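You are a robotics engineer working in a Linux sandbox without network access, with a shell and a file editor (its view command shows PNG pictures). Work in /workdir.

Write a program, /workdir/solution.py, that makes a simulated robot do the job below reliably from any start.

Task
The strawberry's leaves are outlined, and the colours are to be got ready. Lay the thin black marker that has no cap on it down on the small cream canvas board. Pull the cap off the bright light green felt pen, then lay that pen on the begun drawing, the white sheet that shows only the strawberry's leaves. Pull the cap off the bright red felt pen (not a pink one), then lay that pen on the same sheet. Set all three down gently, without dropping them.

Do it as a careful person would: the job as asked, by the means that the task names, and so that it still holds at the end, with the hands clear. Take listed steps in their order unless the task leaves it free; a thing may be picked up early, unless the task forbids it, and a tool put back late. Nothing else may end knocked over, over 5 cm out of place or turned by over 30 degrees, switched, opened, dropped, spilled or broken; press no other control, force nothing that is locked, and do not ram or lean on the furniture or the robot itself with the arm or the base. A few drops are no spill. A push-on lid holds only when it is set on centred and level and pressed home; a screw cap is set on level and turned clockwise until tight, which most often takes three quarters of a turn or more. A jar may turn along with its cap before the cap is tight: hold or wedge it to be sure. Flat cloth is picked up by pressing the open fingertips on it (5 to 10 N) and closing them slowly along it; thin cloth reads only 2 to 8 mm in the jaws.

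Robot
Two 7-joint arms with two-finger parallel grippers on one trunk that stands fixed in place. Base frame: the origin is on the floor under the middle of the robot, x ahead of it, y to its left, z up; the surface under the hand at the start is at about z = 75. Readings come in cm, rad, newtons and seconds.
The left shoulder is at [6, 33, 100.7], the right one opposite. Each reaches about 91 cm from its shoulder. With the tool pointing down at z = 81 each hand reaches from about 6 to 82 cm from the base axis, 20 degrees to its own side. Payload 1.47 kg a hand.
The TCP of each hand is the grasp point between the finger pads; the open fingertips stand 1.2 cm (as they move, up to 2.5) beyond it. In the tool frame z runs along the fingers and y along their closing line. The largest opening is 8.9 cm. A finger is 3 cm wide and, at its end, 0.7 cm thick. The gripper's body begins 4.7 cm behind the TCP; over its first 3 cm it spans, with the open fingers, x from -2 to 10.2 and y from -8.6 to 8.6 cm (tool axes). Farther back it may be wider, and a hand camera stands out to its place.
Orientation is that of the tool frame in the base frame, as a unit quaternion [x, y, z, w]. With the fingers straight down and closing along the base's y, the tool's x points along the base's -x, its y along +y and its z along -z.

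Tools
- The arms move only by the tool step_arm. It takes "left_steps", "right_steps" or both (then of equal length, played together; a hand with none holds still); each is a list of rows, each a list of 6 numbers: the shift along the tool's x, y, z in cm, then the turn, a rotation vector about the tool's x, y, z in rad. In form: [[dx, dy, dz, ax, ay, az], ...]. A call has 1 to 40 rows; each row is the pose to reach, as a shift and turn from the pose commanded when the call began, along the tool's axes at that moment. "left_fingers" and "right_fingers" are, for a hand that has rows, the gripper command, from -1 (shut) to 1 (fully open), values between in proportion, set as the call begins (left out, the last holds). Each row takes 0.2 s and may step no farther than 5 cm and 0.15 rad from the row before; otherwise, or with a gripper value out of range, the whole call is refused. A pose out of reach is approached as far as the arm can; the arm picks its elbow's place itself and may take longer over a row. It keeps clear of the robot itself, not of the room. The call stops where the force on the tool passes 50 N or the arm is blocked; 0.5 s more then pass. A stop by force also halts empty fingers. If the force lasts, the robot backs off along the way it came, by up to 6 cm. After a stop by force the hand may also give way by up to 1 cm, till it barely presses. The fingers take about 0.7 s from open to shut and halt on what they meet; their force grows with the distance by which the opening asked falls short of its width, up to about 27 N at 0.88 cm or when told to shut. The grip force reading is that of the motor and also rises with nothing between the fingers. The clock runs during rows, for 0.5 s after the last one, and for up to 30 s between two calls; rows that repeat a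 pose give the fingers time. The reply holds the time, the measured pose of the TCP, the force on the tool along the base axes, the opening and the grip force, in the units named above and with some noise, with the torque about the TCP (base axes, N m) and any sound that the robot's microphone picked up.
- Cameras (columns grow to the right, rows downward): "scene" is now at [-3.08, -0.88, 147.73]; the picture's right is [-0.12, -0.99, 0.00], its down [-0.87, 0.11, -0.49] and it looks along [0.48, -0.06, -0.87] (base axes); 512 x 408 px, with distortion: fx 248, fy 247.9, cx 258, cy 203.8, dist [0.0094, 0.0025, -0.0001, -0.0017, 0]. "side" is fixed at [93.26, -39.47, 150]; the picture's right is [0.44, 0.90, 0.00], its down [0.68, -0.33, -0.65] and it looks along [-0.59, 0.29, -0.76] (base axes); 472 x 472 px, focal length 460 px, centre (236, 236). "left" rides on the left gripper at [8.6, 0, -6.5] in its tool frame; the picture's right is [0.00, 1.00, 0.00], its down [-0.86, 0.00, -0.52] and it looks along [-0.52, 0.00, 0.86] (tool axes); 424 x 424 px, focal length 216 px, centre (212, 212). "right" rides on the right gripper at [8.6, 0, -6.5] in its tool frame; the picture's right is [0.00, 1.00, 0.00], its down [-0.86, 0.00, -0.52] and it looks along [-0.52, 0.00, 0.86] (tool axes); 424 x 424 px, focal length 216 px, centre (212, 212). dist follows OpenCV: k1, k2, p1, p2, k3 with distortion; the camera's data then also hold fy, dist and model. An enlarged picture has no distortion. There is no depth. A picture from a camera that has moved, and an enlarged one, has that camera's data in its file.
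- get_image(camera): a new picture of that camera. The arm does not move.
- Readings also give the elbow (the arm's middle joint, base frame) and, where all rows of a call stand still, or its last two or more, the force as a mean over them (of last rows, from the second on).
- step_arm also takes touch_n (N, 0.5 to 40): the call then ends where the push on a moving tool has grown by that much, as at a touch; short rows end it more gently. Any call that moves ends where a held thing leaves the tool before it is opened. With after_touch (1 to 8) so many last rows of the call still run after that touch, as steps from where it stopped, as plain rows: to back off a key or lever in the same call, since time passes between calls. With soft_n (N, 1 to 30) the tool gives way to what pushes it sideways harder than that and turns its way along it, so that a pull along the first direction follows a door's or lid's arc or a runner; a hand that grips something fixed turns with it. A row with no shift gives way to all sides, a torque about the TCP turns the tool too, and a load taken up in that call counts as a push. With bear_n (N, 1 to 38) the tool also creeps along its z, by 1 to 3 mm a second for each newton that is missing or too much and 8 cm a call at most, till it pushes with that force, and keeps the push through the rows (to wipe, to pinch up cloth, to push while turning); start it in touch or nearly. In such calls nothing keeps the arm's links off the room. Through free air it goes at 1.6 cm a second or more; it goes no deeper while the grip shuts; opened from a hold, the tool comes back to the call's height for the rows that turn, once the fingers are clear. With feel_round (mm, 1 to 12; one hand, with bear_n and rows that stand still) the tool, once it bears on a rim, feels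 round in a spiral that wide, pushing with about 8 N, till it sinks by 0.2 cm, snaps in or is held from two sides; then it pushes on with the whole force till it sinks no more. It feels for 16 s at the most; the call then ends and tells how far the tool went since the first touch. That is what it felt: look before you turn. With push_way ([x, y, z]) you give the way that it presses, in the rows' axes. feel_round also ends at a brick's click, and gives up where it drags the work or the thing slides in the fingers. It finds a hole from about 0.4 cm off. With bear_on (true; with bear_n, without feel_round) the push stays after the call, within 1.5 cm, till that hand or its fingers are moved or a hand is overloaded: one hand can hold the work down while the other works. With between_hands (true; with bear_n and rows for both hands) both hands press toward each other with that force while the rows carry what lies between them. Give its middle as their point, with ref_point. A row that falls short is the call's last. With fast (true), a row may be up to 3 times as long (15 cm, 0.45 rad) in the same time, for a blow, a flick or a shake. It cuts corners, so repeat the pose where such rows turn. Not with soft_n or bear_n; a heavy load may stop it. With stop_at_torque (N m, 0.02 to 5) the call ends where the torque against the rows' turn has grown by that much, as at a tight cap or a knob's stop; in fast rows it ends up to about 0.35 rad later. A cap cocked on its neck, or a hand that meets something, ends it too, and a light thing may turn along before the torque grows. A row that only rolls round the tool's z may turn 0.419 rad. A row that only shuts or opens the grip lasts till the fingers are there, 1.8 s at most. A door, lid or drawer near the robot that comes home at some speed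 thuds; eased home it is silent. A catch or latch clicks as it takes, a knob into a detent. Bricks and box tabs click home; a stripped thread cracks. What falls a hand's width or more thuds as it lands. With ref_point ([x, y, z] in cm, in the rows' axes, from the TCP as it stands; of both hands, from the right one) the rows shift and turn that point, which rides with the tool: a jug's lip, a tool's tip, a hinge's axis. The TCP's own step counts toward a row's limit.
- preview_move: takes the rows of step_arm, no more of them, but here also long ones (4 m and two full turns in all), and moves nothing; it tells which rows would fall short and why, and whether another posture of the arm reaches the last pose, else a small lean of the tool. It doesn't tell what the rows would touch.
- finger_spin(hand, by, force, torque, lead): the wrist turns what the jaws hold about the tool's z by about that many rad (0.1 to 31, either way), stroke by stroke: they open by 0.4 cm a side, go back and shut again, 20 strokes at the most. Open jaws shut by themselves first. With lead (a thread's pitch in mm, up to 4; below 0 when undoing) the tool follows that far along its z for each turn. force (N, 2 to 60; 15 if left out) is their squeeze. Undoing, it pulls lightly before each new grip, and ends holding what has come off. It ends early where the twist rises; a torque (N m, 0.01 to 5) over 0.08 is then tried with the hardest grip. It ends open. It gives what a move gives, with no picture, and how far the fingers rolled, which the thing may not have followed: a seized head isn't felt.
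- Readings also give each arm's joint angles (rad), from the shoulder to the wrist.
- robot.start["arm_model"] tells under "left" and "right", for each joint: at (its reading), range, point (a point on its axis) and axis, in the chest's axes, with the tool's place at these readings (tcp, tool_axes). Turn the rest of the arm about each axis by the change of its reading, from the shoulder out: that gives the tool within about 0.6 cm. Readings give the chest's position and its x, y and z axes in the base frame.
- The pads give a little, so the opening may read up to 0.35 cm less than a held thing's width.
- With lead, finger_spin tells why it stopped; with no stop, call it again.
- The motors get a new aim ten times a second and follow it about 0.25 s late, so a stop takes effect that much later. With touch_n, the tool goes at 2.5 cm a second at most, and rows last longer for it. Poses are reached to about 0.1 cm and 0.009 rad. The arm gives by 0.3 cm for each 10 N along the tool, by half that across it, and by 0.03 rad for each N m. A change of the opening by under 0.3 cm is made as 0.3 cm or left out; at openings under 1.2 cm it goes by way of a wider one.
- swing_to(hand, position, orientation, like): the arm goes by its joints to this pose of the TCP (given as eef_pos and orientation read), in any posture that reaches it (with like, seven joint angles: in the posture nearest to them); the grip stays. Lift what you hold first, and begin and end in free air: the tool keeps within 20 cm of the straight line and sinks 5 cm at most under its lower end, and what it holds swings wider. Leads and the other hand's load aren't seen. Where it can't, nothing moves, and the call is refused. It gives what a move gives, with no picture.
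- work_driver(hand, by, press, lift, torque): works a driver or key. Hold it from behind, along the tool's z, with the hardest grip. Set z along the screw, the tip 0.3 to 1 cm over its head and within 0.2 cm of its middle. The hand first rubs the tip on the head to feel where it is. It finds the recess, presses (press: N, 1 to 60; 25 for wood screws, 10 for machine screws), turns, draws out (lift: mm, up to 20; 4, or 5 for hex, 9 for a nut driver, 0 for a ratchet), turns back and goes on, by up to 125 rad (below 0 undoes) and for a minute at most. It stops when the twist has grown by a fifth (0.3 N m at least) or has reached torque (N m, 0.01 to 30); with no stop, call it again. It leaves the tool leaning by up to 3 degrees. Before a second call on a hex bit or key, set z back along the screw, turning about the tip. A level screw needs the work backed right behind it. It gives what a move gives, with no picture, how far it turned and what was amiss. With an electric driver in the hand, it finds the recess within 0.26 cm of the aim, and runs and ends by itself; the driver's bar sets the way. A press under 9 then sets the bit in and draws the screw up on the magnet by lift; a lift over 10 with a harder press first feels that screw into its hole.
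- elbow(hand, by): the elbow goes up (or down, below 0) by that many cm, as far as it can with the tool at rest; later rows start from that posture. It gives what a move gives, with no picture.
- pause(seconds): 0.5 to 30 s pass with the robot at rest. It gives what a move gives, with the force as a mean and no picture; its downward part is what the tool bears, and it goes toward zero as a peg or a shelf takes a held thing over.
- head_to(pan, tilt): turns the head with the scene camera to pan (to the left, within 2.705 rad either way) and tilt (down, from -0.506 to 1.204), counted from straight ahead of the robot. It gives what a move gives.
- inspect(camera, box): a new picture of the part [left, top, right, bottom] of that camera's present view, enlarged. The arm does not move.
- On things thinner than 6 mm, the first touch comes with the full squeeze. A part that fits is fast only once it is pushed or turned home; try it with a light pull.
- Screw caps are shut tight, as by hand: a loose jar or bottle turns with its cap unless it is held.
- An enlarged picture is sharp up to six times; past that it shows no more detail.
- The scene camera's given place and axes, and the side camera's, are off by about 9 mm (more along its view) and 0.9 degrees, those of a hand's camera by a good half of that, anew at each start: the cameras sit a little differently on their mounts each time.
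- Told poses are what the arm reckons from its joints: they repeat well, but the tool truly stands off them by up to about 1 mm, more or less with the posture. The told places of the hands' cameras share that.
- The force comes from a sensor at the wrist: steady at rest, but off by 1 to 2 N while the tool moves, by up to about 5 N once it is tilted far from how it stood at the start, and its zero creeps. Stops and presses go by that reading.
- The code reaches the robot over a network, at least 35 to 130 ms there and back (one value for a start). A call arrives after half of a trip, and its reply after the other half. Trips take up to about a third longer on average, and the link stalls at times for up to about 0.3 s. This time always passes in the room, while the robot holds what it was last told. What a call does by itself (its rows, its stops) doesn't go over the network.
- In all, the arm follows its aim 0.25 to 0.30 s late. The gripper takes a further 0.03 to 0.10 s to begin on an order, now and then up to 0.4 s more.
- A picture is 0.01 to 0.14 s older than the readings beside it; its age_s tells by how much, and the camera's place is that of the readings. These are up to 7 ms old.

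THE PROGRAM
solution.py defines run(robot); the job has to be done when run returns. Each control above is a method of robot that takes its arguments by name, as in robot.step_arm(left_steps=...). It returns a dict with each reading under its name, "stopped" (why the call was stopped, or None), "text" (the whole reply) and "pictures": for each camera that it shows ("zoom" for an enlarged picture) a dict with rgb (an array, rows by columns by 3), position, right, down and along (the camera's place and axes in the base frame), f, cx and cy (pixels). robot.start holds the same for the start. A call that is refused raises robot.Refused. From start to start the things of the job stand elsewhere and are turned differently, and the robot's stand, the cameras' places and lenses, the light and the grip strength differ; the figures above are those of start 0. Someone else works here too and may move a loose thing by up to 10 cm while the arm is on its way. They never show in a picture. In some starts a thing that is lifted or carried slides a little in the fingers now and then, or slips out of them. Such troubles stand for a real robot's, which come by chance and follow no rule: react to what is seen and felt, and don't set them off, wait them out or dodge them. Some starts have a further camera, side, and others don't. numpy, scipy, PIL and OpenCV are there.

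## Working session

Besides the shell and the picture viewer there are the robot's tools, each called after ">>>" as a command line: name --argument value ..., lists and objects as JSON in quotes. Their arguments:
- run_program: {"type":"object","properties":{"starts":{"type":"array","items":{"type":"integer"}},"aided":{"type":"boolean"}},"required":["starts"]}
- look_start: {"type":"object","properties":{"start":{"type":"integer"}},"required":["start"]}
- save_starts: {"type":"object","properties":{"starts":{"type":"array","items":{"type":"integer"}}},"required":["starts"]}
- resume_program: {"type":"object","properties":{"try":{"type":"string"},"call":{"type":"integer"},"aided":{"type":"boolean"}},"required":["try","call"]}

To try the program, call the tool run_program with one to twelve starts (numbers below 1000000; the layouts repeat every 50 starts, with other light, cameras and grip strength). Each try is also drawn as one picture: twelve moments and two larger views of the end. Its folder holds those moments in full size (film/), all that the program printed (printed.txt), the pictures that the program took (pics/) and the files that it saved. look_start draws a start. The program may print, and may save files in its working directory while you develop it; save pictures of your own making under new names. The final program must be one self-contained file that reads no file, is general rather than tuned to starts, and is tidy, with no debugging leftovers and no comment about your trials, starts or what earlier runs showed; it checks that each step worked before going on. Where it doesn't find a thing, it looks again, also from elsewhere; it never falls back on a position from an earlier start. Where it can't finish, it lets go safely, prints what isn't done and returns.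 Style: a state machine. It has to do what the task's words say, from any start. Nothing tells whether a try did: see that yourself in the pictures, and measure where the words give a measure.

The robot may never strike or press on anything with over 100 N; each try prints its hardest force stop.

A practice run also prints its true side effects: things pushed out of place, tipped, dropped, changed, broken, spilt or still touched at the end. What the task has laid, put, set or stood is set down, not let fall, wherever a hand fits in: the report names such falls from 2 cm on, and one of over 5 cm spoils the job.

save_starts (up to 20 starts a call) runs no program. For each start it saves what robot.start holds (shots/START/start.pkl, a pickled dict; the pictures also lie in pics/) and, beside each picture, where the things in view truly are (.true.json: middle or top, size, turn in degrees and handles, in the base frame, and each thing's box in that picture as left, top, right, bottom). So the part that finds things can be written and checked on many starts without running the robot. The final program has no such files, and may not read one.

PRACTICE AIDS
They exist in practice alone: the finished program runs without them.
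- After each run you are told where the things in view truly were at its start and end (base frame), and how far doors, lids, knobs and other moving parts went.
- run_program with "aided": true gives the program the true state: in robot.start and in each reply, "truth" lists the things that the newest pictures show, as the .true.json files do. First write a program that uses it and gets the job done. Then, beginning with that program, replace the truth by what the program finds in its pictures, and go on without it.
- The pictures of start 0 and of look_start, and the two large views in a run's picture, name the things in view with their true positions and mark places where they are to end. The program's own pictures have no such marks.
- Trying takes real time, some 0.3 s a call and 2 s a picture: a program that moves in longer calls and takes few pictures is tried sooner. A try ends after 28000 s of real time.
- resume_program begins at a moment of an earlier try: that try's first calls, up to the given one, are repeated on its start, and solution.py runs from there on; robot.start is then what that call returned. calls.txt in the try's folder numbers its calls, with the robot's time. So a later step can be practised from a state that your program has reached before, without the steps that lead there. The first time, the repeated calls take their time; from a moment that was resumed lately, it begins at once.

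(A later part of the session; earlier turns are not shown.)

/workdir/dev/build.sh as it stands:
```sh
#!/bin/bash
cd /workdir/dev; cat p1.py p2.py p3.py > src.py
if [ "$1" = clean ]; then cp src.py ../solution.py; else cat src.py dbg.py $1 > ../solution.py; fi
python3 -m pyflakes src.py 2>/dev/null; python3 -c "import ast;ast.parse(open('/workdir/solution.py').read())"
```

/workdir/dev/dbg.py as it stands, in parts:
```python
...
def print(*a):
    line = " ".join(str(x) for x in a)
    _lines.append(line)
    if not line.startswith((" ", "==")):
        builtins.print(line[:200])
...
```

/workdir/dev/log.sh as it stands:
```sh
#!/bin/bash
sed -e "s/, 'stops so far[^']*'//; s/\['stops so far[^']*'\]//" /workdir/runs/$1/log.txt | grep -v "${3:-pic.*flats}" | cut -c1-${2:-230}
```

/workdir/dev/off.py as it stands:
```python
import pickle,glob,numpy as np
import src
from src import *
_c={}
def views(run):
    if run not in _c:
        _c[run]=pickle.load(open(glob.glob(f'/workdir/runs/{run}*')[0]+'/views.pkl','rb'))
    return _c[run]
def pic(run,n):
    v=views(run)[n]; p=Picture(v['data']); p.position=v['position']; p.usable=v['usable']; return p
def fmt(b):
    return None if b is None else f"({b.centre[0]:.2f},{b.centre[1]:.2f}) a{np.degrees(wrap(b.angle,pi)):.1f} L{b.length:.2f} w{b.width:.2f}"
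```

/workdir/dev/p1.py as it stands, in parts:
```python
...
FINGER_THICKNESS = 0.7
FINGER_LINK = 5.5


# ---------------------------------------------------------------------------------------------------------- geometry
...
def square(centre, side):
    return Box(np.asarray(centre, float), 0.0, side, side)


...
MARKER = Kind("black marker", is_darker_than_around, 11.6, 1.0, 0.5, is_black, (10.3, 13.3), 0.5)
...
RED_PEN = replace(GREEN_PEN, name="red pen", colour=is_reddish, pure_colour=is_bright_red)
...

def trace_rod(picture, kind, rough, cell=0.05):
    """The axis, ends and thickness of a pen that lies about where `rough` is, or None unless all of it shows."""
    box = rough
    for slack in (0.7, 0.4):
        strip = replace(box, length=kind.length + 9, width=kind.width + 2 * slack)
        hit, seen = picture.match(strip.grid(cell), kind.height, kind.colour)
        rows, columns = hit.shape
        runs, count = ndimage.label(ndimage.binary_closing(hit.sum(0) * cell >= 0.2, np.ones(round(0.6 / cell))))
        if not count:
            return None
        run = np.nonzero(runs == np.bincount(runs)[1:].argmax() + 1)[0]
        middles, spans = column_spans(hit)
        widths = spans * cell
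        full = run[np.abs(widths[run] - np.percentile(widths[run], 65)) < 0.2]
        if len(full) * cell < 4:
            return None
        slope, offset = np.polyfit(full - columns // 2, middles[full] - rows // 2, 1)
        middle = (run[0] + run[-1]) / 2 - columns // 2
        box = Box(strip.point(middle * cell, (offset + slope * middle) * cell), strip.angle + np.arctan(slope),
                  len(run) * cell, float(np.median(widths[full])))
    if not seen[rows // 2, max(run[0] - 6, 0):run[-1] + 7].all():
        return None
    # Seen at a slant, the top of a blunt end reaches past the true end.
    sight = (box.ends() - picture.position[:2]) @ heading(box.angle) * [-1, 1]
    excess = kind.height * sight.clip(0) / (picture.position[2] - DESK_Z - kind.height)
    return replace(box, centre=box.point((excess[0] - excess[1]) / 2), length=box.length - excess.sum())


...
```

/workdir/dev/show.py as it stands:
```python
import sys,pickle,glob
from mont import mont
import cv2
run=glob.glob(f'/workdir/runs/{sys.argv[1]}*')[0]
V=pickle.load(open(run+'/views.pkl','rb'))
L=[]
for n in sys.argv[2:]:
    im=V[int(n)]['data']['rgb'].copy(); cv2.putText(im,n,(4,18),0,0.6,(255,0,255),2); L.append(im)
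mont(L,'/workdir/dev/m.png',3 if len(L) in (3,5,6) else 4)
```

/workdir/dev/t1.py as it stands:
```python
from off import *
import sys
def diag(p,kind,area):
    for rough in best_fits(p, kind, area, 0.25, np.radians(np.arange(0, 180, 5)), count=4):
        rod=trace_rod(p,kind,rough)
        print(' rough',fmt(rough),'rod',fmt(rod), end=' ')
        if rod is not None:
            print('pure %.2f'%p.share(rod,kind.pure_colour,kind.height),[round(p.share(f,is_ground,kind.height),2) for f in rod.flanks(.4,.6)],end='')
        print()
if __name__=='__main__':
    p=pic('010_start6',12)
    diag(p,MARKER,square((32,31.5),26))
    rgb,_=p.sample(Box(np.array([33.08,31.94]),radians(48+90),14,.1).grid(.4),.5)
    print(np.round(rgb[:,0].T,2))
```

View /workdir/dev/m.png

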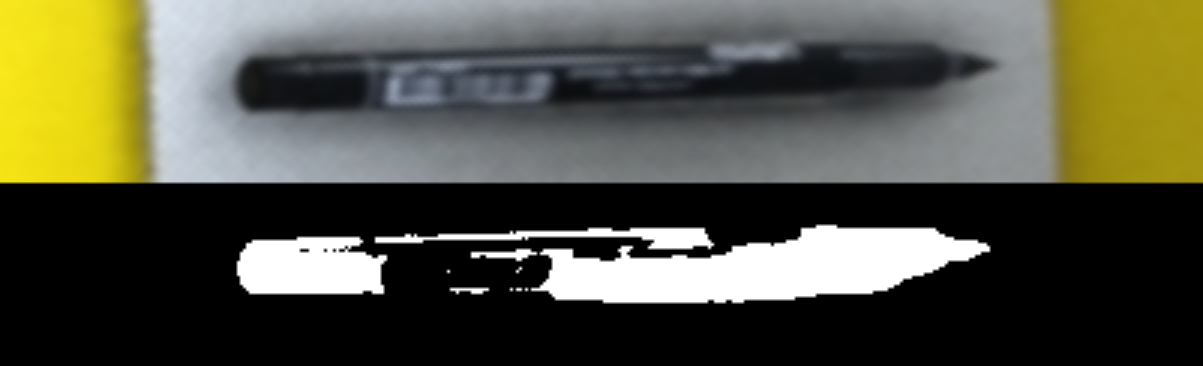

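```bash
cd /workdir/dev && python3 - <<'E'
s=open('p1.py').read()
old='''        runs, count = ndimage.label(ndimage.binary_closing(hit.sum(0) * cell >= 0.2, np.ones(round(0.6 / cell))))
'''
new='''        covered = hit.sum(0) * cell >= 0.2
        within = np.abs(np.arange(columns) - columns // 2) * cell < box.length / 2
        runs, count = ndimage.label(bridged(covered, 0.6 / cell) | bridged(covered & within, LABEL_LENGTH / cell))
'''
assert old in s
s=s.replace(old,new)
s=s.replace('''def trace_rod(''','''def bridged(line, gap):
    return ndimage.binary_closing(line, np.ones(round(gap)))


def trace_rod(''')
s=s.replace('''FINGER_LINK = 5.5
''','''FINGER_LINK = 5.5
LABEL_LENGTH = 3.2
''')
open('p1.py','w').write(s)
E
./build.sh; cat > t2.py <<'E'
from t1 import *
diag(pic('010_start6',12),MARKER,square((32,31.5),26))
for r,c in (('010_start7',(57,-8)),('010_start9',(57,-13))):
    diag(pic(r,19),RED_PEN,square(c,26)); print()
E
python3 t2.py; python3 show.py 010_start7 19 20 16
```

```text
 rough (32.83,32.11) a50.0 L11.60 w1.00 rod (32.93,31.98) a49.6 L12.04 w0.95 pure 0.64 [np.float64(1.0), np.float64(1.0)]
 rough (58.25,-8.25) a-90.0 L13.80 w1.30 rod (58.39,-8.17) a87.2 L13.53 w1.65 pure 0.22 [np.float64(1.0), np.float64(1.0)]

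 rough (57.50,-13.50) a-90.0 L13.80 w1.30 rod (57.53,-13.55) a87.6 L13.19 w1.60 pure 0.25 [np.float64(1.0), np.float64(1.0)]
```

View /workdir/dev/m.png

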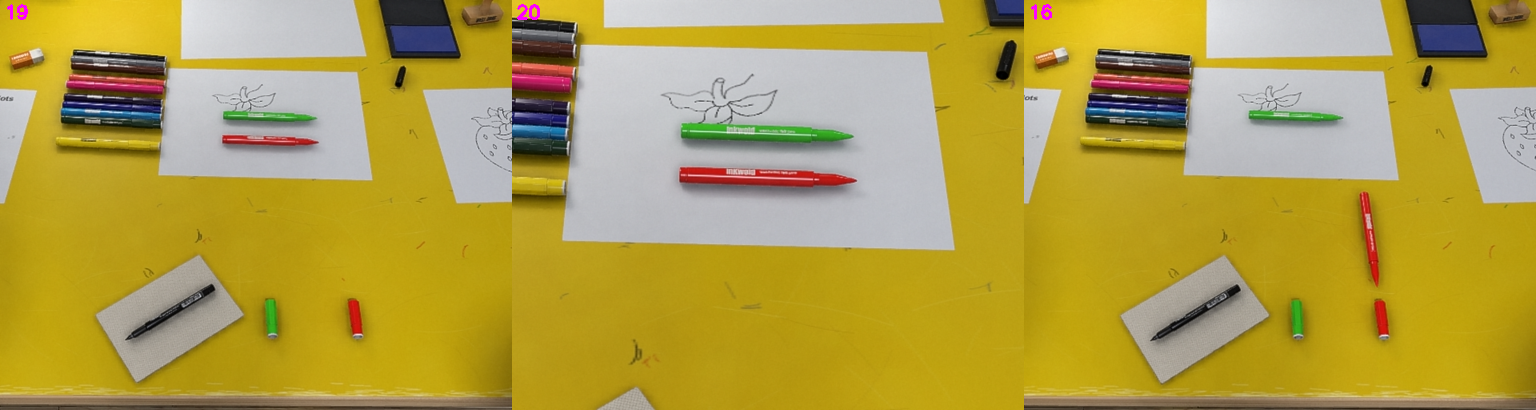

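```bash
cd /workdir/dev && for s in 3 4; do echo "-- $s"; ./log.sh 010_start$s 190 zzz | grep -v "canvas" | awk '/pick_up black/,/== carry/; /set_down/,/== survey/; /flats begun/' | sed 's/q\[[^]]*\]//' | cut -c1-150; done
```

```text
-- 3
== pick_up black marker
    18.5 step_ r n1 (65.01,-7.73) h8.98 y52 l-0 gap 3.29 F[-0.1, 0.1, -0.3]  
    20.0 step_ r n4 (65.42,-7.70) h2.00 y53 l-0 gap 3.29 F[0.0, 0.0, -0.2]  
    23.1 step_ r n12 (65.46,-7.77) h0.25 y53 l-0 gap 3.29 F[-0.1, 0.1, -0.5]  
    24.3 step_ r n1 (65.46,-7.77) h0.25 y53 l-0 gap 0.99 F[0.2, 0.1, -0.2]  
    25.6 step_ r n3 (65.47,-7.79) h3.02 y53 l-0 gap 0.99 F[-0.1, 0.5, -0.3]  
== carry black marker
== set_down black marker
    30.6 step_ r n2 (38.49,12.69) h2.60 y29 l-0 gap 0.99 F[-0.1, 0.3, -0.1]  
    33.6 step_ r n12 (38.43,12.70) h0.87 y29 l-0 gap 0.99 F[0.1, -0.1, -0.5]  
    34.7 step_ r n1 (38.43,12.69) h0.88 y29 l-0 gap 2.33 F[0.1, 0.0, -0.2]  
    36.2 step_ r n4 (38.50,12.73) h9.00 y29 l-0 gap 2.33 F[0.0, -0.2, -0.4]  
== survey black marker
  pic6 flats begun drawing [('(62.24,-2.47) a88.0 L', [True, True, True, True])]
  pic10 flats begun drawing [('(62.38,-2.78) a88.0 L', [True, True, True, True])]
== set_down green pen
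   119.3 step_ r n2 (62.43,-2.87) h2.32 y88 l-0 gap 1.27 F[0.0, 0.6, -0.3]  
   122.6 step_ r n13 (62.39,-2.73) h0.50 y88 l-0 gap 1.27 F[-0.3, 0.5, -0.4]  
   123.7 step_ r n1 (62.39,-2.73) h0.50 y88 l-0 gap 2.57 F[-0.2, 0.4, -0.4]  
   125.2 step_ r n4 (62.35,-2.74) h9.00 y88 l-0 gap 2.57 F[0.0, 0.5, -0.5]  
== survey green pen
  pic13 flats begun drawing [('(62.53,-2.93) a88.0 L', [True, True, True, True])]
  pic16 flats begun drawing [('(62.39,-2.73) a88.0 L', [True, True, True, True])]
== set_down red pen
   204.5 step_ r n2 (57.41,-2.63) h2.28 y88 l-0 gap 1.27 F[0.0, 0.5, -0.3]  
   207.6 step_ r n12 (57.42,-2.48) h0.46 y88 l-0 gap 1.27 F[-0.3, 0.6, -0.5]  
   208.8 step_ r n1 (57.43,-2.48) h0.48 y88 l-0 gap 2.6 F[-0.3, 0.5, -0.3]  
   210.3 step_ r n4 (57.43,-2.54) h8.99 y88 l-0 gap 2.6 F[-0.2, 0.6, -0.1]  
== survey red pen
  pic19 flats begun drawing [('(62.39,-2.73) a88.0 L', [True, True, True, True])]
-- 4
== pick_up black marker
    27.4 step_ r n1 (65.37,-12.70) h9.05 y51 l-0 gap 3.29 F[0.0, 0.1, -0.3]  
    28.8 step_ r n4 (65.35,-12.84) h2.06 y52 l0 gap 3.29 F[-0.1, 0.1, 0.2]  
    31.9 step_ r n13 (65.39,-12.73) h0.17 y52 l0 gap 3.29 F[0.0, 0.0, -0.1]  
    32.9 step_ r n1 (65.39,-12.72) h0.18 y52 l0 gap 1.01 F[0.2, -0.2, 0.8]  
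    34.1 step_ r n3 (65.40,-12.73) h3.01 y52 l0 gap 1.01 F[-0.2, -0.2, 0.1]  
== carry black marker
== set_down black marker
    39.6 step_ r n2 (35.56,22.04) h2.56 y32 l0 gap 1.01 F[0.0, -0.1, 0.2]  
    42.8 step_ r n13 (35.58,22.00) h0.68 y32 l0 gap 1.01 F[0.0, 0.0, -0.1]  
    43.7 step_ r n1 (35.59,22.00) h0.78 y32 l0 gap 2.33 F[0.0, -0.1, 0.1]  
    45.1 step_ r n4 (35.59,21.95) h8.99 y32 l0 gap 2.33 F[-0.1, -0.3, 0.1]  
== survey black marker
  pic9 flats begun drawing [('(61.94,-7.01) a87.0 L', [True, True, True, True])]
  pic14 flats begun drawing [('(61.57,-7.65) a87.0 L', [True, True, True, True])]
== set_down green pen
   126.8 step_ r n2 (61.54,-7.63) h2.30 y87 l-0 gap 1.27 F[0.2, 0.0, 0.1]  
   129.7 step_ r n12 (61.62,-7.69) h0.53 y87 l-0 gap 1.27 F[-0.3, 0.1, 0.0]  
   130.7 step_ r n1 (61.61,-7.68) h0.53 y87 l0 gap 2.57 F[-0.3, -0.1, 0.0]  
   132.1 step_ r n4 (61.61,-7.63) h9.01 y87 l-0 gap 2.57 F[-0.2, -0.1, 0.0]  
== survey green pen
  pic18 flats begun drawing [('(61.92,-7.66) a87.0 L', [True, True, True, True])]
  pic22 flats begun drawing [('(61.76,-7.80) a87.0 L', [True, True, True, True])]
== set_down red pen
   207.1 step_ r n2 (56.75,-7.48) h2.30 y87 l-0 gap 1.27 F[-0.5, 0.1, 0.2]  
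   210.3 step_ r n13 (56.81,-7.58) h0.42 y87 l-0 gap 1.27 F[-0.3, 0.3, 0.2]  
   211.3 step_ r n1 (56.82,-7.55) h0.45 y87 l-0 gap 2.57 F[-0.4, 0.5, 0.1]  
   212.7 step_ r n4 (56.84,-7.66) h9.00 y87 l-0 gap 2.57 F[-0.5, -0.1, 0.3]  
== survey red pen
  pic25 flats begun drawing [('(62.12,-7.66) a87.0 L', [True, True, True, True])]
```

>>> run_program --starts '[10,11,12,13,14,15,16,17,18,19]'

```text
start 10: the program ran to its end; ended at 562 s after 317 calls; force stops 0; side effects: none; picture: runs/011_start10/film.png
truly, at the start (base frame, cm): fine marker middle [65.4, -12.6, 75.5], turned 142.0 degrees; canvas board middle [28.9, 26.4, 75.2], turned -82.0 degrees; lime felt pen middle [36.0, -7.0, 75.6], turned -90.0 degrees; begun strawberry drawing middle [62.1, -7.6, 75.0], its own corners [[52.0, 7.5, 75.0], [51.2, -22.2, 75.0], [72.2, -22.7, 75.0], [73.0, 7.0, 75.0]], 100% lying open; felt pen middle [36.0, -17.0, 75.6], turned -90.0 degrees; felt pen middle [57.1, 15.5, 75.6], turned -3.0 degrees; felt pen cap middle [56.8, 9.7, 75.6], turned -3.0 degrees; felt pen cap middle [30.3, -17.0, 75.6], turned -90.0 degrees; forest felt pen middle [61.2, 15.3, 75.6], turned -4.0 degrees; forest felt pen cap middle [60.8, 9.6, 75.6], turned -4.0 degrees; sky felt pen middle [62.6, 15.5, 75.6], turned -4.0 degrees; sky felt pen cap middle [62.2, 9.8, 75.6], turned -4.0 degrees; navy felt pen middle [64.0, 15.5, 75.6], turned 86.0 degrees; lime felt pen cap middle [30.3, -7.0, 75.6], turned -90.0 degrees; navy felt pen cap middle [63.5, 9.7, 75.6], turned 86.0 degrees; felt pen middle [65.5, 15.5, 75.6], turned -4.0 degrees
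truly, at the end (base frame, cm): fine marker middle [36.9, -4.6, 75.5], turned 90.0 degrees; canvas board middle [28.9, 26.5, 75.2], turned -82.0 degrees; lime felt pen middle [63.2, -8.5, 75.7], turned -3.0 degrees; begun strawberry drawing middle [62.1, -7.6, 75.0], its own corners [[52.0, 7.5, 75.0], [51.2, -22.2, 75.0], [72.2, -22.7, 75.0], [73.0, 7.0, 75.0]], 100% lying open; felt pen middle [58.2, -8.3, 75.7], turned -2.0 degrees; pencil sketch of cherries middle [58.5, 53.5, 75.0], its own corners [[47.5, 60.1, 75.0], [48.6, 45.4, 75.0], [69.5, 46.8, 75.0], [68.5, 61.6, 75.0]], 100% lying open; strawberry colouring page middle [58.5, -47.5, 75.0], its own corners [[47.5, -33.0, 75.0], [48.5, -62.7, 75.0], [69.5, -62.0, 75.0], [68.5, -32.3, 75.0]], 100% lying open; ruler middle [64.0, 68.5, 75.1], turned -2.0 degrees; dot-to-dot sheet middle [58.0, 35.0, 75.0], its own corners [[47.9, 42.9, 75.0], [47.1, 28.2, 75.0], [68.1, 27.0, 75.0], [68.9, 41.8, 75.0]], 100% lying open; paint dish middle [66.5, -75.0, 77.3], turned -90.0 degrees
truly, parts that move: ink pad lid turns from 0 (shut) to 180 (open) degrees: 180 at the start, 180 to 180 on the way, 180 at the end
PICK_UP: the black marker is not in the right hand
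Not done: the black marker is not seen to lie on the canvas board.
head [0.2  1.16] eye [[-0.27, -0.1, 0.3], [-0.67, -0.04, 0.32]]

start 11: the program ran to its end; ended at 211 s after 107 calls; force stops 0; side effects: none; picture: runs/011_start11/film.png
truly, at the start (base frame, cm): fine marker middle [70.4, -12.6, 75.5], turned 142.0 degrees; canvas board middle [41.1, 6.7, 75.2], turned 93.0 degrees; lime felt pen middle [41.0, -7.0, 75.6], turned -90.0 degrees; begun strawberry drawing middle [67.1, -7.6, 75.0], its own corners [[57.0, 7.5, 75.0], [56.2, -22.2, 75.0], [77.2, -22.7, 75.0], [78.0, 7.0, 75.0]], 100% lying open; felt pen middle [41.0, -17.0, 75.6], turned -90.0 degrees; felt pen cap middle [61.8, 9.7, 75.6], turned -3.0 degrees; felt pen middle [62.1, 15.5, 75.6], turned -3.0 degrees; felt pen cap middle [35.3, -17.0, 75.6], turned -90.0 degrees; lime felt pen cap middle [35.3, -7.0, 75.6], turned -90.0 degrees; forest felt pen cap middle [65.8, 9.6, 75.6], turned -4.0 degrees; forest felt pen middle [66.2, 15.3, 75.6], turned -4.0 degrees; sky felt pen cap middle [67.2, 9.8, 75.6], turned -4.0 degrees; sky felt pen middle [67.6, 15.5, 75.6], turned -4.0 degrees; navy felt pen cap middle [68.5, 9.7, 75.6], turned 86.0 degrees; navy felt pen middle [69.0, 15.5, 75.6], turned 86.0 degrees; felt pen cap middle [70.1, 9.7, 75.6], turned -4.0 degrees
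truly, at the end (base frame, cm): fine marker middle [41.1, 6.7, 75.9], turned -178.0 degrees; canvas board middle [41.1, 6.7, 75.2], turned 93.0 degrees; lime felt pen middle [66.9, -7.7, 75.7], turned -1.0 degrees; begun strawberry drawing middle [67.1, -7.6, 75.0], its own corners [[57.0, 7.5, 75.0], [56.2, -22.2, 75.0], [77.2, -22.7, 75.0], [78.0, 7.0, 75.0]], 100% lying open; felt pen middle [62.0, -7.7, 75.7], turned -1.0 degrees; pencil sketch of cherries middle [63.5, 53.5, 75.0], its own corners [[52.5, 60.1, 75.0], [53.6, 45.4, 75.0], [74.5, 46.8, 75.0], [73.5, 61.6, 75.0]], 100% lying open; right table drawer middle [48.7, -40.0, 65.5], slid to 0.0 (shut 0.0, open 32.0); strawberry colouring page middle [63.5, -47.5, 75.0], its own corners [[52.5, -33.0, 75.0], [53.5, -62.7, 75.0], [74.5, -62.0, 75.0], [73.5, -32.3, 75.0]], 100% lying open; ruler middle [69.0, 68.5, 75.1], turned -2.0 degrees; dot-to-dot sheet middle [63.0, 35.0, 75.0], its own corners [[52.9, 42.9, 75.0], [52.1, 28.1, 75.0], [73.1, 27.0, 75.0], [73.9, 41.8, 75.0]], 100% lying open; left table drawer middle [48.7, 30.0, 65.5], slid to 0.0 (shut 0.0, open 32.0)
truly, parts that move: right table drawer slides from 0 (shut) to 320 (open) mm: 0 at the start, 0 to 0 on the way, 0 at the end; left table drawer slides from 0 (shut) to 320 (open) mm: 0 at the start, 0 to 0 on the way, 0 at the end
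Done: the marker lies on the board and both uncapped pens lie on the drawing.
head [ 0.6  -0.14] eye [[0.01, 0.14, -0.39], [-0.19, -0.12, 0.24]]

start 12: the program ran to its end; ended at 225 s after 113 calls; force stops 0; side effects: none; picture: runs/011_start12/film.png
truly, at the start (base frame, cm): fine marker middle [65.4, -12.6, 75.5], turned 142.0 degrees; canvas board middle [40.9, 6.9, 75.2], turned 59.0 degrees; lime felt pen middle [36.0, -7.0, 75.6], turned -90.0 degrees; begun strawberry drawing middle [62.1, -7.6, 75.0], its own corners [[52.0, 7.5, 75.0], [51.2, -22.2, 75.0], [72.2, -22.7, 75.0], [73.0, 7.0, 75.0]], 100% lying open; felt pen middle [36.0, -17.0, 75.6], turned -90.0 degrees; strawberry colouring page middle [58.5, -47.5, 75.0], its own corners [[47.5, -33.0, 75.0], [48.5, -62.7, 75.0], [69.5, -62.0, 75.0], [68.5, -32.3, 75.0]], 100% lying open; felt pen cap middle [56.8, 9.7, 75.6], turned -3.0 degrees; felt pen cap middle [30.3, -17.0, 75.6], turned -90.0 degrees; fine marker cap middle [70.8, -29.2, 75.7], turned 70.0 degrees; felt pen middle [57.1, 15.5, 75.6], turned -3.0 degrees; forest felt pen cap middle [60.8, 9.6, 75.6], turned -4.0 degrees; sky felt pen cap middle [62.2, 9.8, 75.6], turned -4.0 degrees; forest felt pen middle [61.2, 15.3, 75.6], turned -4.0 degrees; navy felt pen cap middle [63.5, 9.7, 75.6], turned 86.0 degrees; sky felt pen middle [62.6, 15.5, 75.6], turned -4.0 degrees; felt pen cap middle [65.1, 9.7, 75.6], turned -4.0 degrees
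truly, at the end (base frame, cm): fine marker middle [41.3, 7.4, 75.9], turned 148.0 degrees; canvas board middle [40.9, 6.9, 75.2], turned 59.0 degrees; lime felt pen middle [61.6, -8.1, 75.7], turned -2.0 degrees; begun strawberry drawing middle [62.1, -7.6, 75.0], its own corners [[52.0, 7.5, 75.0], [51.2, -22.2, 75.0], [72.2, -22.7, 75.0], [73.0, 7.0, 75.0]], 100% lying open; felt pen middle [56.7, -7.9, 75.7], turned -2.0 degrees; pencil sketch of cherries middle [58.5, 53.5, 75.0], its own corners [[47.5, 60.1, 75.0], [48.6, 45.4, 75.0], [69.5, 46.8, 75.0], [68.5, 61.6, 75.0]], 100% lying open; strawberry colouring page middle [58.5, -47.5, 75.0], its own corners [[47.5, -33.0, 75.0], [48.5, -62.7, 75.0], [69.5, -62.0, 75.0], [68.5, -32.3, 75.0]], 100% lying open; ruler middle [64.0, 68.5, 75.1], turned -2.0 degrees; dot-to-dot sheet middle [58.0, 35.0, 75.0], its own corners [[47.9, 42.9, 75.0], [47.1, 28.2, 75.0], [68.1, 27.0, 75.0], [68.9, 41.8, 75.0]], 100% lying open; paint dish middle [66.5, -75.0, 77.3], turned -90.0 degrees
Done: the marker lies on the board and both uncapped pens lie on the drawing.
head [0.86 0.74] eye [[0.0, 0.0, 0.0], [-0.17, 0.16, 1.06]]

start 13: the program ran to its end; ended at 221 s after 118 calls; force stops 0; side effects: none; picture: runs/011_start13/film.png
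truly, at the start (base frame, cm): fine marker middle [65.4, -12.6, 75.5], turned 142.0 degrees; canvas board middle [35.5, 22.2, 75.2], turned 98.0 degrees; lime felt pen middle [36.0, -7.0, 75.6], turned -90.0 degrees; begun strawberry drawing middle [62.1, -7.6, 75.0], its own corners [[52.0, 7.5, 75.0], [51.2, -22.2, 75.0], [72.2, -22.7, 75.0], [73.0, 7.0, 75.0]], 100% lying open; felt pen middle [36.0, -17.0, 75.6], turned -90.0 degrees; felt pen middle [57.1, 15.5, 75.6], turned -3.0 degrees; felt pen cap middle [56.8, 9.7, 75.6], turned -3.0 degrees; forest felt pen middle [61.2, 15.3, 75.6], turned -4.0 degrees; forest felt pen cap middle [60.8, 9.6, 75.6], turned -4.0 degrees; strawberry colouring page middle [58.5, -47.5, 75.0], its own corners [[47.5, -33.0, 75.0], [48.5, -62.7, 75.0], [69.5, -62.0, 75.0], [68.5, -32.3, 75.0]], 100% lying open; sky felt pen middle [62.6, 15.5, 75.6], turned -4.0 degrees; sky felt pen cap middle [62.2, 9.8, 75.6], turned -4.0 degrees; felt pen cap middle [30.3, -17.0, 75.6], turned -90.0 degrees; navy felt pen cap middle [63.5, 9.7, 75.6], turned 86.0 degrees; navy felt pen middle [64.0, 15.5, 75.6], turned 86.0 degrees; fine marker cap middle [70.8, -29.2, 75.7], turned 70.0 degrees
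truly, at the end (base frame, cm): fine marker middle [36.0, 22.4, 75.9], turned -172.0 degrees; canvas board middle [35.5, 22.2, 75.2], turned 98.0 degrees; lime felt pen middle [62.4, -8.2, 75.7], turned -2.0 degrees; begun strawberry drawing middle [62.1, -7.6, 75.0], its own corners [[52.0, 7.5, 75.0], [51.2, -22.2, 75.0], [72.2, -22.7, 75.0], [73.0, 7.0, 75.0]], 100% lying open; felt pen middle [57.6, -8.1, 75.7], turned -2.0 degrees; pencil sketch of cherries middle [58.5, 53.5, 75.0], its own corners [[47.5, 60.1, 75.0], [48.6, 45.4, 75.0], [69.5, 46.8, 75.0], [68.5, 61.6, 75.0]], 100% lying open; strawberry colouring page middle [58.5, -47.5, 75.0], its own corners [[47.5, -33.0, 75.0], [48.5, -62.7, 75.0], [69.5, -62.0, 75.0], [68.5, -32.3, 75.0]], 100% lying open; ruler middle [64.0, 68.5, 75.1], turned -2.0 degrees; dot-to-dot sheet middle [58.0, 35.0, 75.0], its own corners [[47.9, 42.9, 75.0], [47.1, 28.2, 75.0], [68.1, 27.0, 75.0], [68.9, 41.8, 75.0]], 100% lying open; paint dish middle [66.5, -75.0, 77.3], turned -90.0 degrees
truly, parts that move: ink pad lid turns from 0 (shut) to 180 (open) degrees: 180 at the start, 180 to 180 on the way, 180 at the end
Done: the marker lies on the board and both uncapped pens lie on the drawing.
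head [ 1.62 -0.21] eye [[-0.28, -0.13, 0.37], [-0.28, 0.16, -0.21]]

start 14: the program ran to its end; ended at 216 s after 117 calls; force stops 0; side effects: none; picture: runs/011_start14/film.png
truly, at the start (base frame, cm): fine marker middle [65.4, -17.6, 75.5], turned 142.0 degrees; canvas board middle [39.2, 21.9, 75.2], turned 105.0 degrees; lime felt pen middle [36.0, -12.0, 75.6], turned -90.0 degrees; begun strawberry drawing middle [62.1, -12.6, 75.0], its own corners [[52.0, 2.5, 75.0], [51.2, -27.2, 75.0], [72.2, -27.7, 75.0], [73.0, 2.0, 75.0]], 100% lying open; felt pen middle [36.0, -22.0, 75.6], turned -90.0 degrees; felt pen middle [57.1, 10.5, 75.6], turned -3.0 degrees; forest felt pen middle [61.2, 10.3, 75.6], turned -4.0 degrees; felt pen cap middle [56.8, 4.7, 75.6], turned -3.0 degrees; sky felt pen middle [62.6, 10.5, 75.6], turned -4.0 degrees; navy felt pen middle [64.0, 10.5, 75.6], turned 86.0 degrees; forest felt pen cap middle [60.8, 4.6, 75.6], turned -4.0 degrees; sky felt pen cap middle [62.2, 4.8, 75.6], turned -4.0 degrees; felt pen middle [65.5, 10.5, 75.6], turned -4.0 degrees; navy felt pen cap middle [63.5, 4.7, 75.6], turned 86.0 degrees; felt pen cap middle [65.1, 4.7, 75.6], turned -4.0 degrees; dot-to-dot sheet middle [58.0, 30.0, 75.0], its own corners [[47.9, 37.9, 75.0], [47.1, 23.2, 75.0], [68.1, 22.0, 75.0], [68.9, 36.8, 75.0]], 100% lying open
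truly, at the end (base frame, cm): fine marker middle [39.5, 21.8, 75.9], turned -165.0 degrees; canvas board middle [39.2, 21.9, 75.2], turned 105.0 degrees; lime felt pen middle [61.8, -12.4, 75.7], turned -1.0 degrees; begun strawberry drawing middle [62.1, -12.6, 75.0], its own corners [[52.0, 2.5, 75.0], [51.2, -27.2, 75.0], [72.2, -27.7, 75.0], [73.0, 2.0, 75.0]], 100% lying open; felt pen middle [57.0, -12.5, 75.7], turned -1.0 degrees; strawberry colouring page middle [58.5, -52.5, 75.0], its own corners [[47.5, -38.0, 75.0], [48.5, -67.7, 75.0], [69.5, -67.0, 75.0], [68.5, -37.3, 75.0]], 100% lying open; pencil sketch of cherries middle [58.5, 48.5, 75.0], its own corners [[47.5, 55.1, 75.0], [48.5, 40.4, 75.0], [69.5, 41.8, 75.0], [68.5, 56.6, 75.0]], 100% lying open; ruler middle [64.0, 63.5, 75.1], turned -2.0 degrees; felt pen cap middle [30.3, -21.9, 75.6], turned -90.0 degrees; dot-to-dot sheet middle [58.0, 30.0, 75.0], its own corners [[47.9, 37.9, 75.0], [47.1, 23.2, 75.0], [68.1, 22.0, 75.0], [68.9, 36.8, 75.0]], 100% lying open; paint dish middle [66.5, -80.0, 77.3], turned -90.0 degrees
truly, parts that move: left table drawer slides from 0 (shut) to 320 (open) mm: 0 at the start, 0 to 0 on the way, 0 at the end
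Done: the marker lies on the board and both uncapped pens lie on the drawing.
head [ 0.57 -0.52] eye [[-0.61, -0.28, 0.19], [-0.02, -0.13, 0.96]]

start 15: the program ran to its end; ended at 233 s after 122 calls; force stops 0; side effects: none; picture: runs/011_start15/film.png
truly, at the start (base frame, cm): fine marker middle [65.4, -7.6, 75.5], turned 142.0 degrees; canvas board middle [28.6, 28.5, 75.2], turned 52.0 degrees; lime felt pen middle [36.0, -2.0, 75.6], turned -90.0 degrees; begun strawberry drawing middle [62.1, -2.6, 75.0], its own corners [[52.0, 12.5, 75.0], [51.2, -17.2, 75.0], [72.2, -17.7, 75.0], [73.0, 12.0, 75.0]], 100% lying open; felt pen middle [36.0, -12.0, 75.6], turned -90.0 degrees; felt pen cap middle [56.8, 14.7, 75.6], turned -3.0 degrees; felt pen middle [57.1, 20.5, 75.6], turned -3.0 degrees; felt pen cap middle [30.3, -12.0, 75.6], turned -90.0 degrees; forest felt pen cap middle [60.8, 14.6, 75.6], turned -4.0 degrees; strawberry colouring page middle [58.5, -42.5, 75.0], its own corners [[47.5, -28.0, 75.0], [48.5, -57.7, 75.0], [69.5, -57.0, 75.0], [68.5, -27.3, 75.0]], 100% lying open; sky felt pen cap middle [62.2, 14.8, 75.6], turned -4.0 degrees; forest felt pen middle [61.2, 20.3, 75.6], turned -4.0 degrees; fine marker cap middle [70.8, -24.2, 75.7], turned 70.0 degrees; navy felt pen cap middle [63.5, 14.7, 75.6], turned 86.0 degrees; sky felt pen middle [62.6, 20.5, 75.6], turned -4.0 degrees; felt pen cap middle [65.1, 14.7, 75.6], turned -4.0 degrees
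truly, at the end (base frame, cm): fine marker middle [28.8, 28.2, 75.9], turned 141.0 degrees; canvas board middle [28.6, 28.5, 75.2], turned 52.0 degrees; lime felt pen middle [62.3, -2.6, 75.7], turned -1.0 degrees; begun strawberry drawing middle [62.5, -2.8, 75.0], its own corners [[52.5, 12.4, 75.0], [51.6, -17.3, 75.0], [72.6, -18.0, 75.0], [73.5, 11.7, 75.0]], 100% lying open; felt pen middle [57.3, -2.8, 75.7], turned -1.0 degrees; pencil sketch of cherries middle [58.5, 58.5, 75.0], its own corners [[47.5, 65.1, 75.0], [48.6, 50.4, 75.0], [69.5, 51.8, 75.0], [68.5, 66.6, 75.0]], 100% lying open; strawberry colouring page middle [58.5, -42.5, 75.0], its own corners [[47.5, -28.0, 75.0], [48.5, -57.7, 75.0], [69.5, -57.0, 75.0], [68.5, -27.3, 75.0]], 100% lying open; dot-to-dot sheet middle [58.0, 40.0, 75.0], its own corners [[47.9, 47.9, 75.0], [47.1, 33.2, 75.0], [68.1, 32.0, 75.0], [68.9, 46.8, 75.0]], 100% lying open; ruler middle [64.0, 73.5, 75.1], turned -2.0 degrees; paint dish middle [66.5, -70.0, 77.3], turned -90.0 degrees; pencil middle [71.9, 50.7, 75.4], turned 4.0 degrees
truly, parts that move: ink pad lid turns from 0 (shut) to 180 (open) degrees: 180 at the start, 180 to 180 on the way, 180 at the end
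Done: the marker lies on the board and both uncapped pens lie on the drawing.
head [ 0.87 -2.17] eye [[-0.73, 0.65, 0.82], [0.0, 0.0, 0.0]]

start 16: the program ran to its end; ended at 210 s after 107 calls; force stops 0; side effects: none; picture: runs/011_start16/film.png
truly, at the start (base frame, cm): fine marker middle [65.4, -17.6, 75.5], turned 142.0 degrees; canvas board middle [35.2, 6.8, 75.2], turned 163.0 degrees; lime felt pen middle [36.0, -12.0, 75.6], turned -90.0 degrees; begun strawberry drawing middle [62.1, -12.6, 75.0], its own corners [[52.0, 2.5, 75.0], [51.2, -27.2, 75.0], [72.2, -27.7, 75.0], [73.0, 2.0, 75.0]], 100% lying open; felt pen middle [36.0, -22.0, 75.6], turned -90.0 degrees; felt pen cap middle [30.3, -22.0, 75.6], turned -90.0 degrees; felt pen cap middle [56.8, 4.7, 75.6], turned -3.0 degrees; lime felt pen cap middle [30.3, -12.0, 75.6], turned -90.0 degrees; felt pen middle [57.1, 10.5, 75.6], turned -3.0 degrees; forest felt pen cap middle [60.8, 4.6, 75.6], turned -4.0 degrees; sky felt pen cap middle [62.2, 4.8, 75.6], turned -4.0 degrees; forest felt pen middle [61.2, 10.3, 75.6], turned -4.0 degrees; navy felt pen cap middle [63.5, 4.7, 75.6], turned 86.0 degrees; sky felt pen middle [62.6, 10.5, 75.6], turned -4.0 degrees; strawberry colouring page middle [58.5, -52.5, 75.0], its own corners [[47.5, -38.0, 75.0], [48.5, -67.7, 75.0], [69.5, -67.0, 75.0], [68.5, -37.3, 75.0]], 100% lying open; navy felt pen middle [64.0, 10.5, 75.6], turned 86.0 degrees
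truly, at the end (base frame, cm): fine marker middle [35.2, 7.0, 75.9], turned 73.0 degrees; canvas board middle [35.2, 6.8, 75.2], turned 163.0 degrees; lime felt pen middle [62.6, -13.7, 75.7], turned -2.0 degrees; begun strawberry drawing middle [62.1, -12.6, 75.0], its own corners [[52.0, 2.5, 75.0], [51.3, -27.2, 75.0], [72.3, -27.7, 75.0], [73.0, 2.0, 75.0]], 100% lying open; felt pen middle [57.8, -13.5, 75.7], turned -2.0 degrees; strawberry colouring page middle [58.5, -52.5, 75.0], its own corners [[47.5, -38.0, 75.0], [48.5, -67.7, 75.0], [69.5, -67.0, 75.0], [68.5, -37.3, 75.0]], 100% lying open; pencil sketch of cherries middle [58.5, 48.5, 75.0], its own corners [[47.5, 55.1, 75.0], [48.5, 40.4, 75.0], [69.5, 41.8, 75.0], [68.5, 56.6, 75.0]], 100% lying open; ruler middle [64.0, 63.5, 75.1], turned -2.0 degrees; felt pen cap middle [30.3, -22.0, 75.6], turned -90.0 degrees; dot-to-dot sheet middle [58.0, 30.0, 75.0], its own corners [[47.9, 37.9, 75.0], [47.1, 23.2, 75.0], [68.1, 22.0, 75.0], [68.9, 36.8, 75.0]], 100% lying open; paint dish middle [66.5, -80.0, 77.3], turned -90.0 degrees
Done: the marker lies on the board and both uncapped pens lie on the drawing.
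head [0.98 0.01] eye [[0.84, 0.26, -0.73], [0.38, -0.16, 0.11]]

start 17: the program ran to its end; ended at 211 s after 114 calls; force stops 0; side effects: none; picture: runs/011_start17/film.png
truly, at the start (base frame, cm): fine marker middle [65.4, -12.6, 75.5], turned 142.0 degrees; canvas board middle [28.2, 21.4, 75.2], turned 163.0 degrees; lime felt pen middle [36.0, -7.0, 75.6], turned -90.0 degrees; begun strawberry drawing middle [62.1, -7.6, 75.0], its own corners [[52.0, 7.5, 75.0], [51.2, -22.2, 75.0], [72.2, -22.7, 75.0], [73.0, 7.0, 75.0]], 100% lying open; felt pen middle [36.0, -17.0, 75.6], turned -90.0 degrees; felt pen cap middle [56.8, 9.7, 75.6], turned -3.0 degrees; felt pen middle [57.1, 15.5, 75.6], turned -3.0 degrees; forest felt pen cap middle [60.8, 9.6, 75.6], turned -4.0 degrees; sky felt pen cap middle [62.2, 9.8, 75.6], turned -4.0 degrees; forest felt pen middle [61.2, 15.3, 75.6], turned -4.0 degrees; navy felt pen cap middle [63.5, 9.7, 75.6], turned 86.0 degrees; sky felt pen middle [62.6, 15.5, 75.6], turned -4.0 degrees; navy felt pen middle [64.0, 15.5, 75.6], turned 86.0 degrees; felt pen cap middle [65.1, 9.7, 75.6], turned -4.0 degrees; felt pen middle [65.5, 15.5, 75.6], turned -4.0 degrees; magenta felt pen middle [68.1, 14.5, 75.6], turned -5.0 degrees
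truly, at the end (base frame, cm): fine marker middle [27.9, 20.8, 75.9], turned 72.0 degrees; canvas board middle [28.2, 21.4, 75.2], turned 163.0 degrees; lime felt pen middle [62.1, -8.3, 75.7], turned -2.0 degrees; begun strawberry drawing middle [62.1, -7.6, 75.0], its own corners [[52.0, 7.6, 75.0], [51.1, -22.1, 75.0], [72.1, -22.7, 75.0], [73.0, 7.0, 75.0]], 100% lying open; felt pen middle [57.3, -8.2, 75.7], turned -2.0 degrees; pencil sketch of cherries middle [58.5, 53.5, 75.0], its own corners [[47.5, 60.1, 75.0], [48.6, 45.4, 75.0], [69.5, 46.8, 75.0], [68.5, 61.6, 75.0]], 100% lying open; strawberry colouring page middle [58.5, -47.5, 75.0], its own corners [[47.5, -33.0, 75.0], [48.5, -62.7, 75.0], [69.5, -62.0, 75.0], [68.5, -32.3, 75.0]], 100% lying open; ruler middle [64.0, 68.5, 75.1], turned -2.0 degrees; dot-to-dot sheet middle [58.0, 35.0, 75.0], its own corners [[47.9, 42.9, 75.0], [47.1, 28.2, 75.0], [68.1, 27.0, 75.0], [68.9, 41.8, 75.0]], 100% lying open; paint dish middle [66.5, -75.0, 77.3], turned -90.0 degrees; left table drawer middle [43.7, 30.0, 65.5], slid to 0.0 (shut 0.0, open 32.0)
truly, parts that move: left table drawer slides from 0 (shut) to 320 (open) mm: 0 at the start, 0 to 0 on the way, 0 at the end; ink pad lid turns from 0 (shut) to 180 (open) degrees: 180 at the start, 180 to 180 on the way, 180 at the end
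Done: the marker lies on the board and both uncapped pens lie on the drawing.
head [ 0.56 -1.01] eye [[0.45, -0.11, 0.08], [0.09, -0.43, 0.27]]

start 18: the program ran to its end; ended at 343 s after 174 calls; force stops 0; side effects: none; picture: runs/011_start18/film.png
truly, at the start (base frame, cm): fine marker middle [70.4, -12.6, 75.5], turned 142.0 degrees; canvas board middle [32.5, 29.3, 75.2], turned 36.0 degrees; lime felt pen middle [41.0, -7.0, 75.6], turned -90.0 degrees; begun strawberry drawing middle [67.1, -7.6, 75.0], its own corners [[57.0, 7.5, 75.0], [56.2, -22.2, 75.0], [77.2, -22.7, 75.0], [78.0, 7.0, 75.0]], 100% lying open; felt pen middle [41.0, -17.0, 75.6], turned -90.0 degrees; felt pen cap middle [35.3, -17.0, 75.6], turned -90.0 degrees; lime felt pen cap middle [35.3, -7.0, 75.6], turned -90.0 degrees; felt pen cap middle [61.8, 9.7, 75.6], turned -3.0 degrees; felt pen middle [62.1, 15.5, 75.6], turned -3.0 degrees; forest felt pen cap middle [65.8, 9.6, 75.6], turned -4.0 degrees; forest felt pen middle [66.2, 15.3, 75.6], turned -4.0 degrees; sky felt pen cap middle [67.2, 9.8, 75.6], turned -4.0 degrees; sky felt pen middle [67.6, 15.5, 75.6], turned -4.0 degrees; navy felt pen cap middle [68.5, 9.7, 75.6], turned 86.0 degrees; navy felt pen middle [69.0, 15.5, 75.6], turned 86.0 degrees; felt pen cap middle [70.1, 9.7, 75.6], turned -4.0 degrees
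truly, at the end (base frame, cm): fine marker middle [32.4, 29.4, 75.9], turned 125.0 degrees; canvas board middle [32.5, 29.3, 75.2], turned 36.0 degrees; lime felt pen middle [67.2, -8.4, 75.7], turned -1.0 degrees; begun strawberry drawing middle [67.1, -7.6, 75.0], its own corners [[57.0, 7.5, 75.0], [56.2, -22.2, 75.0], [77.2, -22.7, 75.0], [78.0, 7.0, 75.0]], 100% lying open; felt pen middle [62.4, -8.2, 75.7], turned -1.0 degrees; pencil sketch of cherries middle [63.5, 53.5, 75.0], its own corners [[52.5, 60.1, 75.0], [53.6, 45.4, 75.0], [74.5, 46.8, 75.0], [73.5, 61.6, 75.0]], 100% lying open; right table drawer middle [48.7, -40.0, 65.5], slid to 0.0 (shut 0.0, open 32.0); strawberry colouring page middle [63.5, -47.5, 75.0], its own corners [[52.5, -33.0, 75.0], [53.5, -62.7, 75.0], [74.5, -62.0, 75.0], [73.5, -32.3, 75.0]], 100% lying open; ruler middle [69.0, 68.5, 75.1], turned -2.0 degrees; dot-to-dot sheet middle [63.0, 35.0, 75.0], its own corners [[52.9, 42.9, 75.0], [52.1, 28.1, 75.0], [73.1, 27.0, 75.0], [73.9, 41.8, 75.0]], 100% lying open; left table drawer middle [48.7, 30.0, 65.5], slid to 0.0 (shut 0.0, open 32.0)
truly, parts that move: right table drawer slides from 0 (shut) to 320 (open) mm: 0 at the start, 0 to 0 on the way, 0 at the end; left table drawer slides from 0 (shut) to 320 (open) mm: 0 at the start, 0 to 0 on the way, 0 at the end
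Done: the marker lies on the board and both uncapped pens lie on the drawing.
head [0.62 2.09] eye [[-0.79, 0.29, 0.2], [-0.73, 0.21, 1.4]]

start 19: the program ran to its end; ended at 278 s after 143 calls; force stops 0; side effects: none; picture: runs/011_start19/film.png
truly, at the start (base frame, cm): fine marker middle [65.4, -17.6, 75.5], turned 142.0 degrees; canvas board middle [28.7, 30.6, 75.2], turned -169.0 degrees; lime felt pen middle [36.0, -12.0, 75.6], turned -90.0 degrees; begun strawberry drawing middle [62.1, -12.6, 75.0], its own corners [[52.0, 2.5, 75.0], [51.2, -27.2, 75.0], [72.2, -27.7, 75.0], [73.0, 2.0, 75.0]], 100% lying open; felt pen middle [36.0, -22.0, 75.6], turned -90.0 degrees; magenta felt pen cap middle [68.6, 15.2, 75.6], turned -5.0 degrees; dot-to-dot sheet middle [58.0, 30.0, 75.0], its own corners [[47.9, 37.9, 75.0], [47.1, 23.2, 75.0], [68.1, 22.0, 75.0], [68.9, 36.8, 75.0]], 100% lying open; sky felt pen middle [62.6, 10.5, 75.6], turned -4.0 degrees; fine marker cap middle [70.8, -34.2, 75.7], turned 70.0 degrees; navy felt pen middle [64.0, 10.5, 75.6], turned 86.0 degrees; forest felt pen middle [61.2, 10.3, 75.6], turned -4.0 degrees; felt pen middle [65.5, 10.5, 75.6], turned -4.0 degrees; eraser middle [74.5, 24.5, 75.6], turned -65.0 degrees; felt pen middle [57.1, 10.5, 75.6], turned -3.0 degrees; salmon felt pen middle [69.6, 10.2, 75.6], turned -5.0 degrees; felt pen middle [72.3, 10.3, 75.6], turned -5.0 degrees
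truly, at the end (base frame, cm): fine marker middle [28.7, 30.1, 75.9], turned 101.0 degrees; canvas board middle [28.7, 30.6, 75.2], turned -169.0 degrees; lime felt pen middle [62.0, -13.1, 75.7], turned -1.0 degrees; begun strawberry drawing middle [62.1, -12.6, 75.0], its own corners [[51.9, 2.5, 75.0], [51.3, -27.2, 75.0], [72.3, -27.6, 75.0], [72.9, 2.1, 75.0]], 100% lying open; felt pen middle [57.0, -13.1, 75.7], turned -1.0 degrees; strawberry colouring page middle [58.5, -52.5, 75.0], its own corners [[47.5, -38.0, 75.0], [48.5, -67.7, 75.0], [69.5, -67.0, 75.0], [68.5, -37.3, 75.0]], 100% lying open; pencil sketch of cherries middle [58.5, 48.5, 75.0], its own corners [[47.5, 55.1, 75.0], [48.5, 40.4, 75.0], [69.5, 41.8, 75.0], [68.5, 56.6, 75.0]], 100% lying open; ruler middle [64.0, 63.5, 75.1], turned -2.0 degrees; felt pen cap middle [30.3, -21.9, 75.6], turned -90.0 degrees; dot-to-dot sheet middle [58.0, 30.0, 75.0], its own corners [[47.9, 37.9, 75.0], [47.1, 23.2, 75.0], [68.1, 22.0, 75.0], [68.9, 36.8, 75.0]], 100% lying open; paint dish middle [66.5, -80.0, 77.3], turned -90.0 degrees
Done: the marker lies on the board and both uncapped pens lie on the drawing.
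head [0.28 0.31] eye [[-0.56, 0.14, 0.21], [-0.48, 0.28, 0.8]]
```

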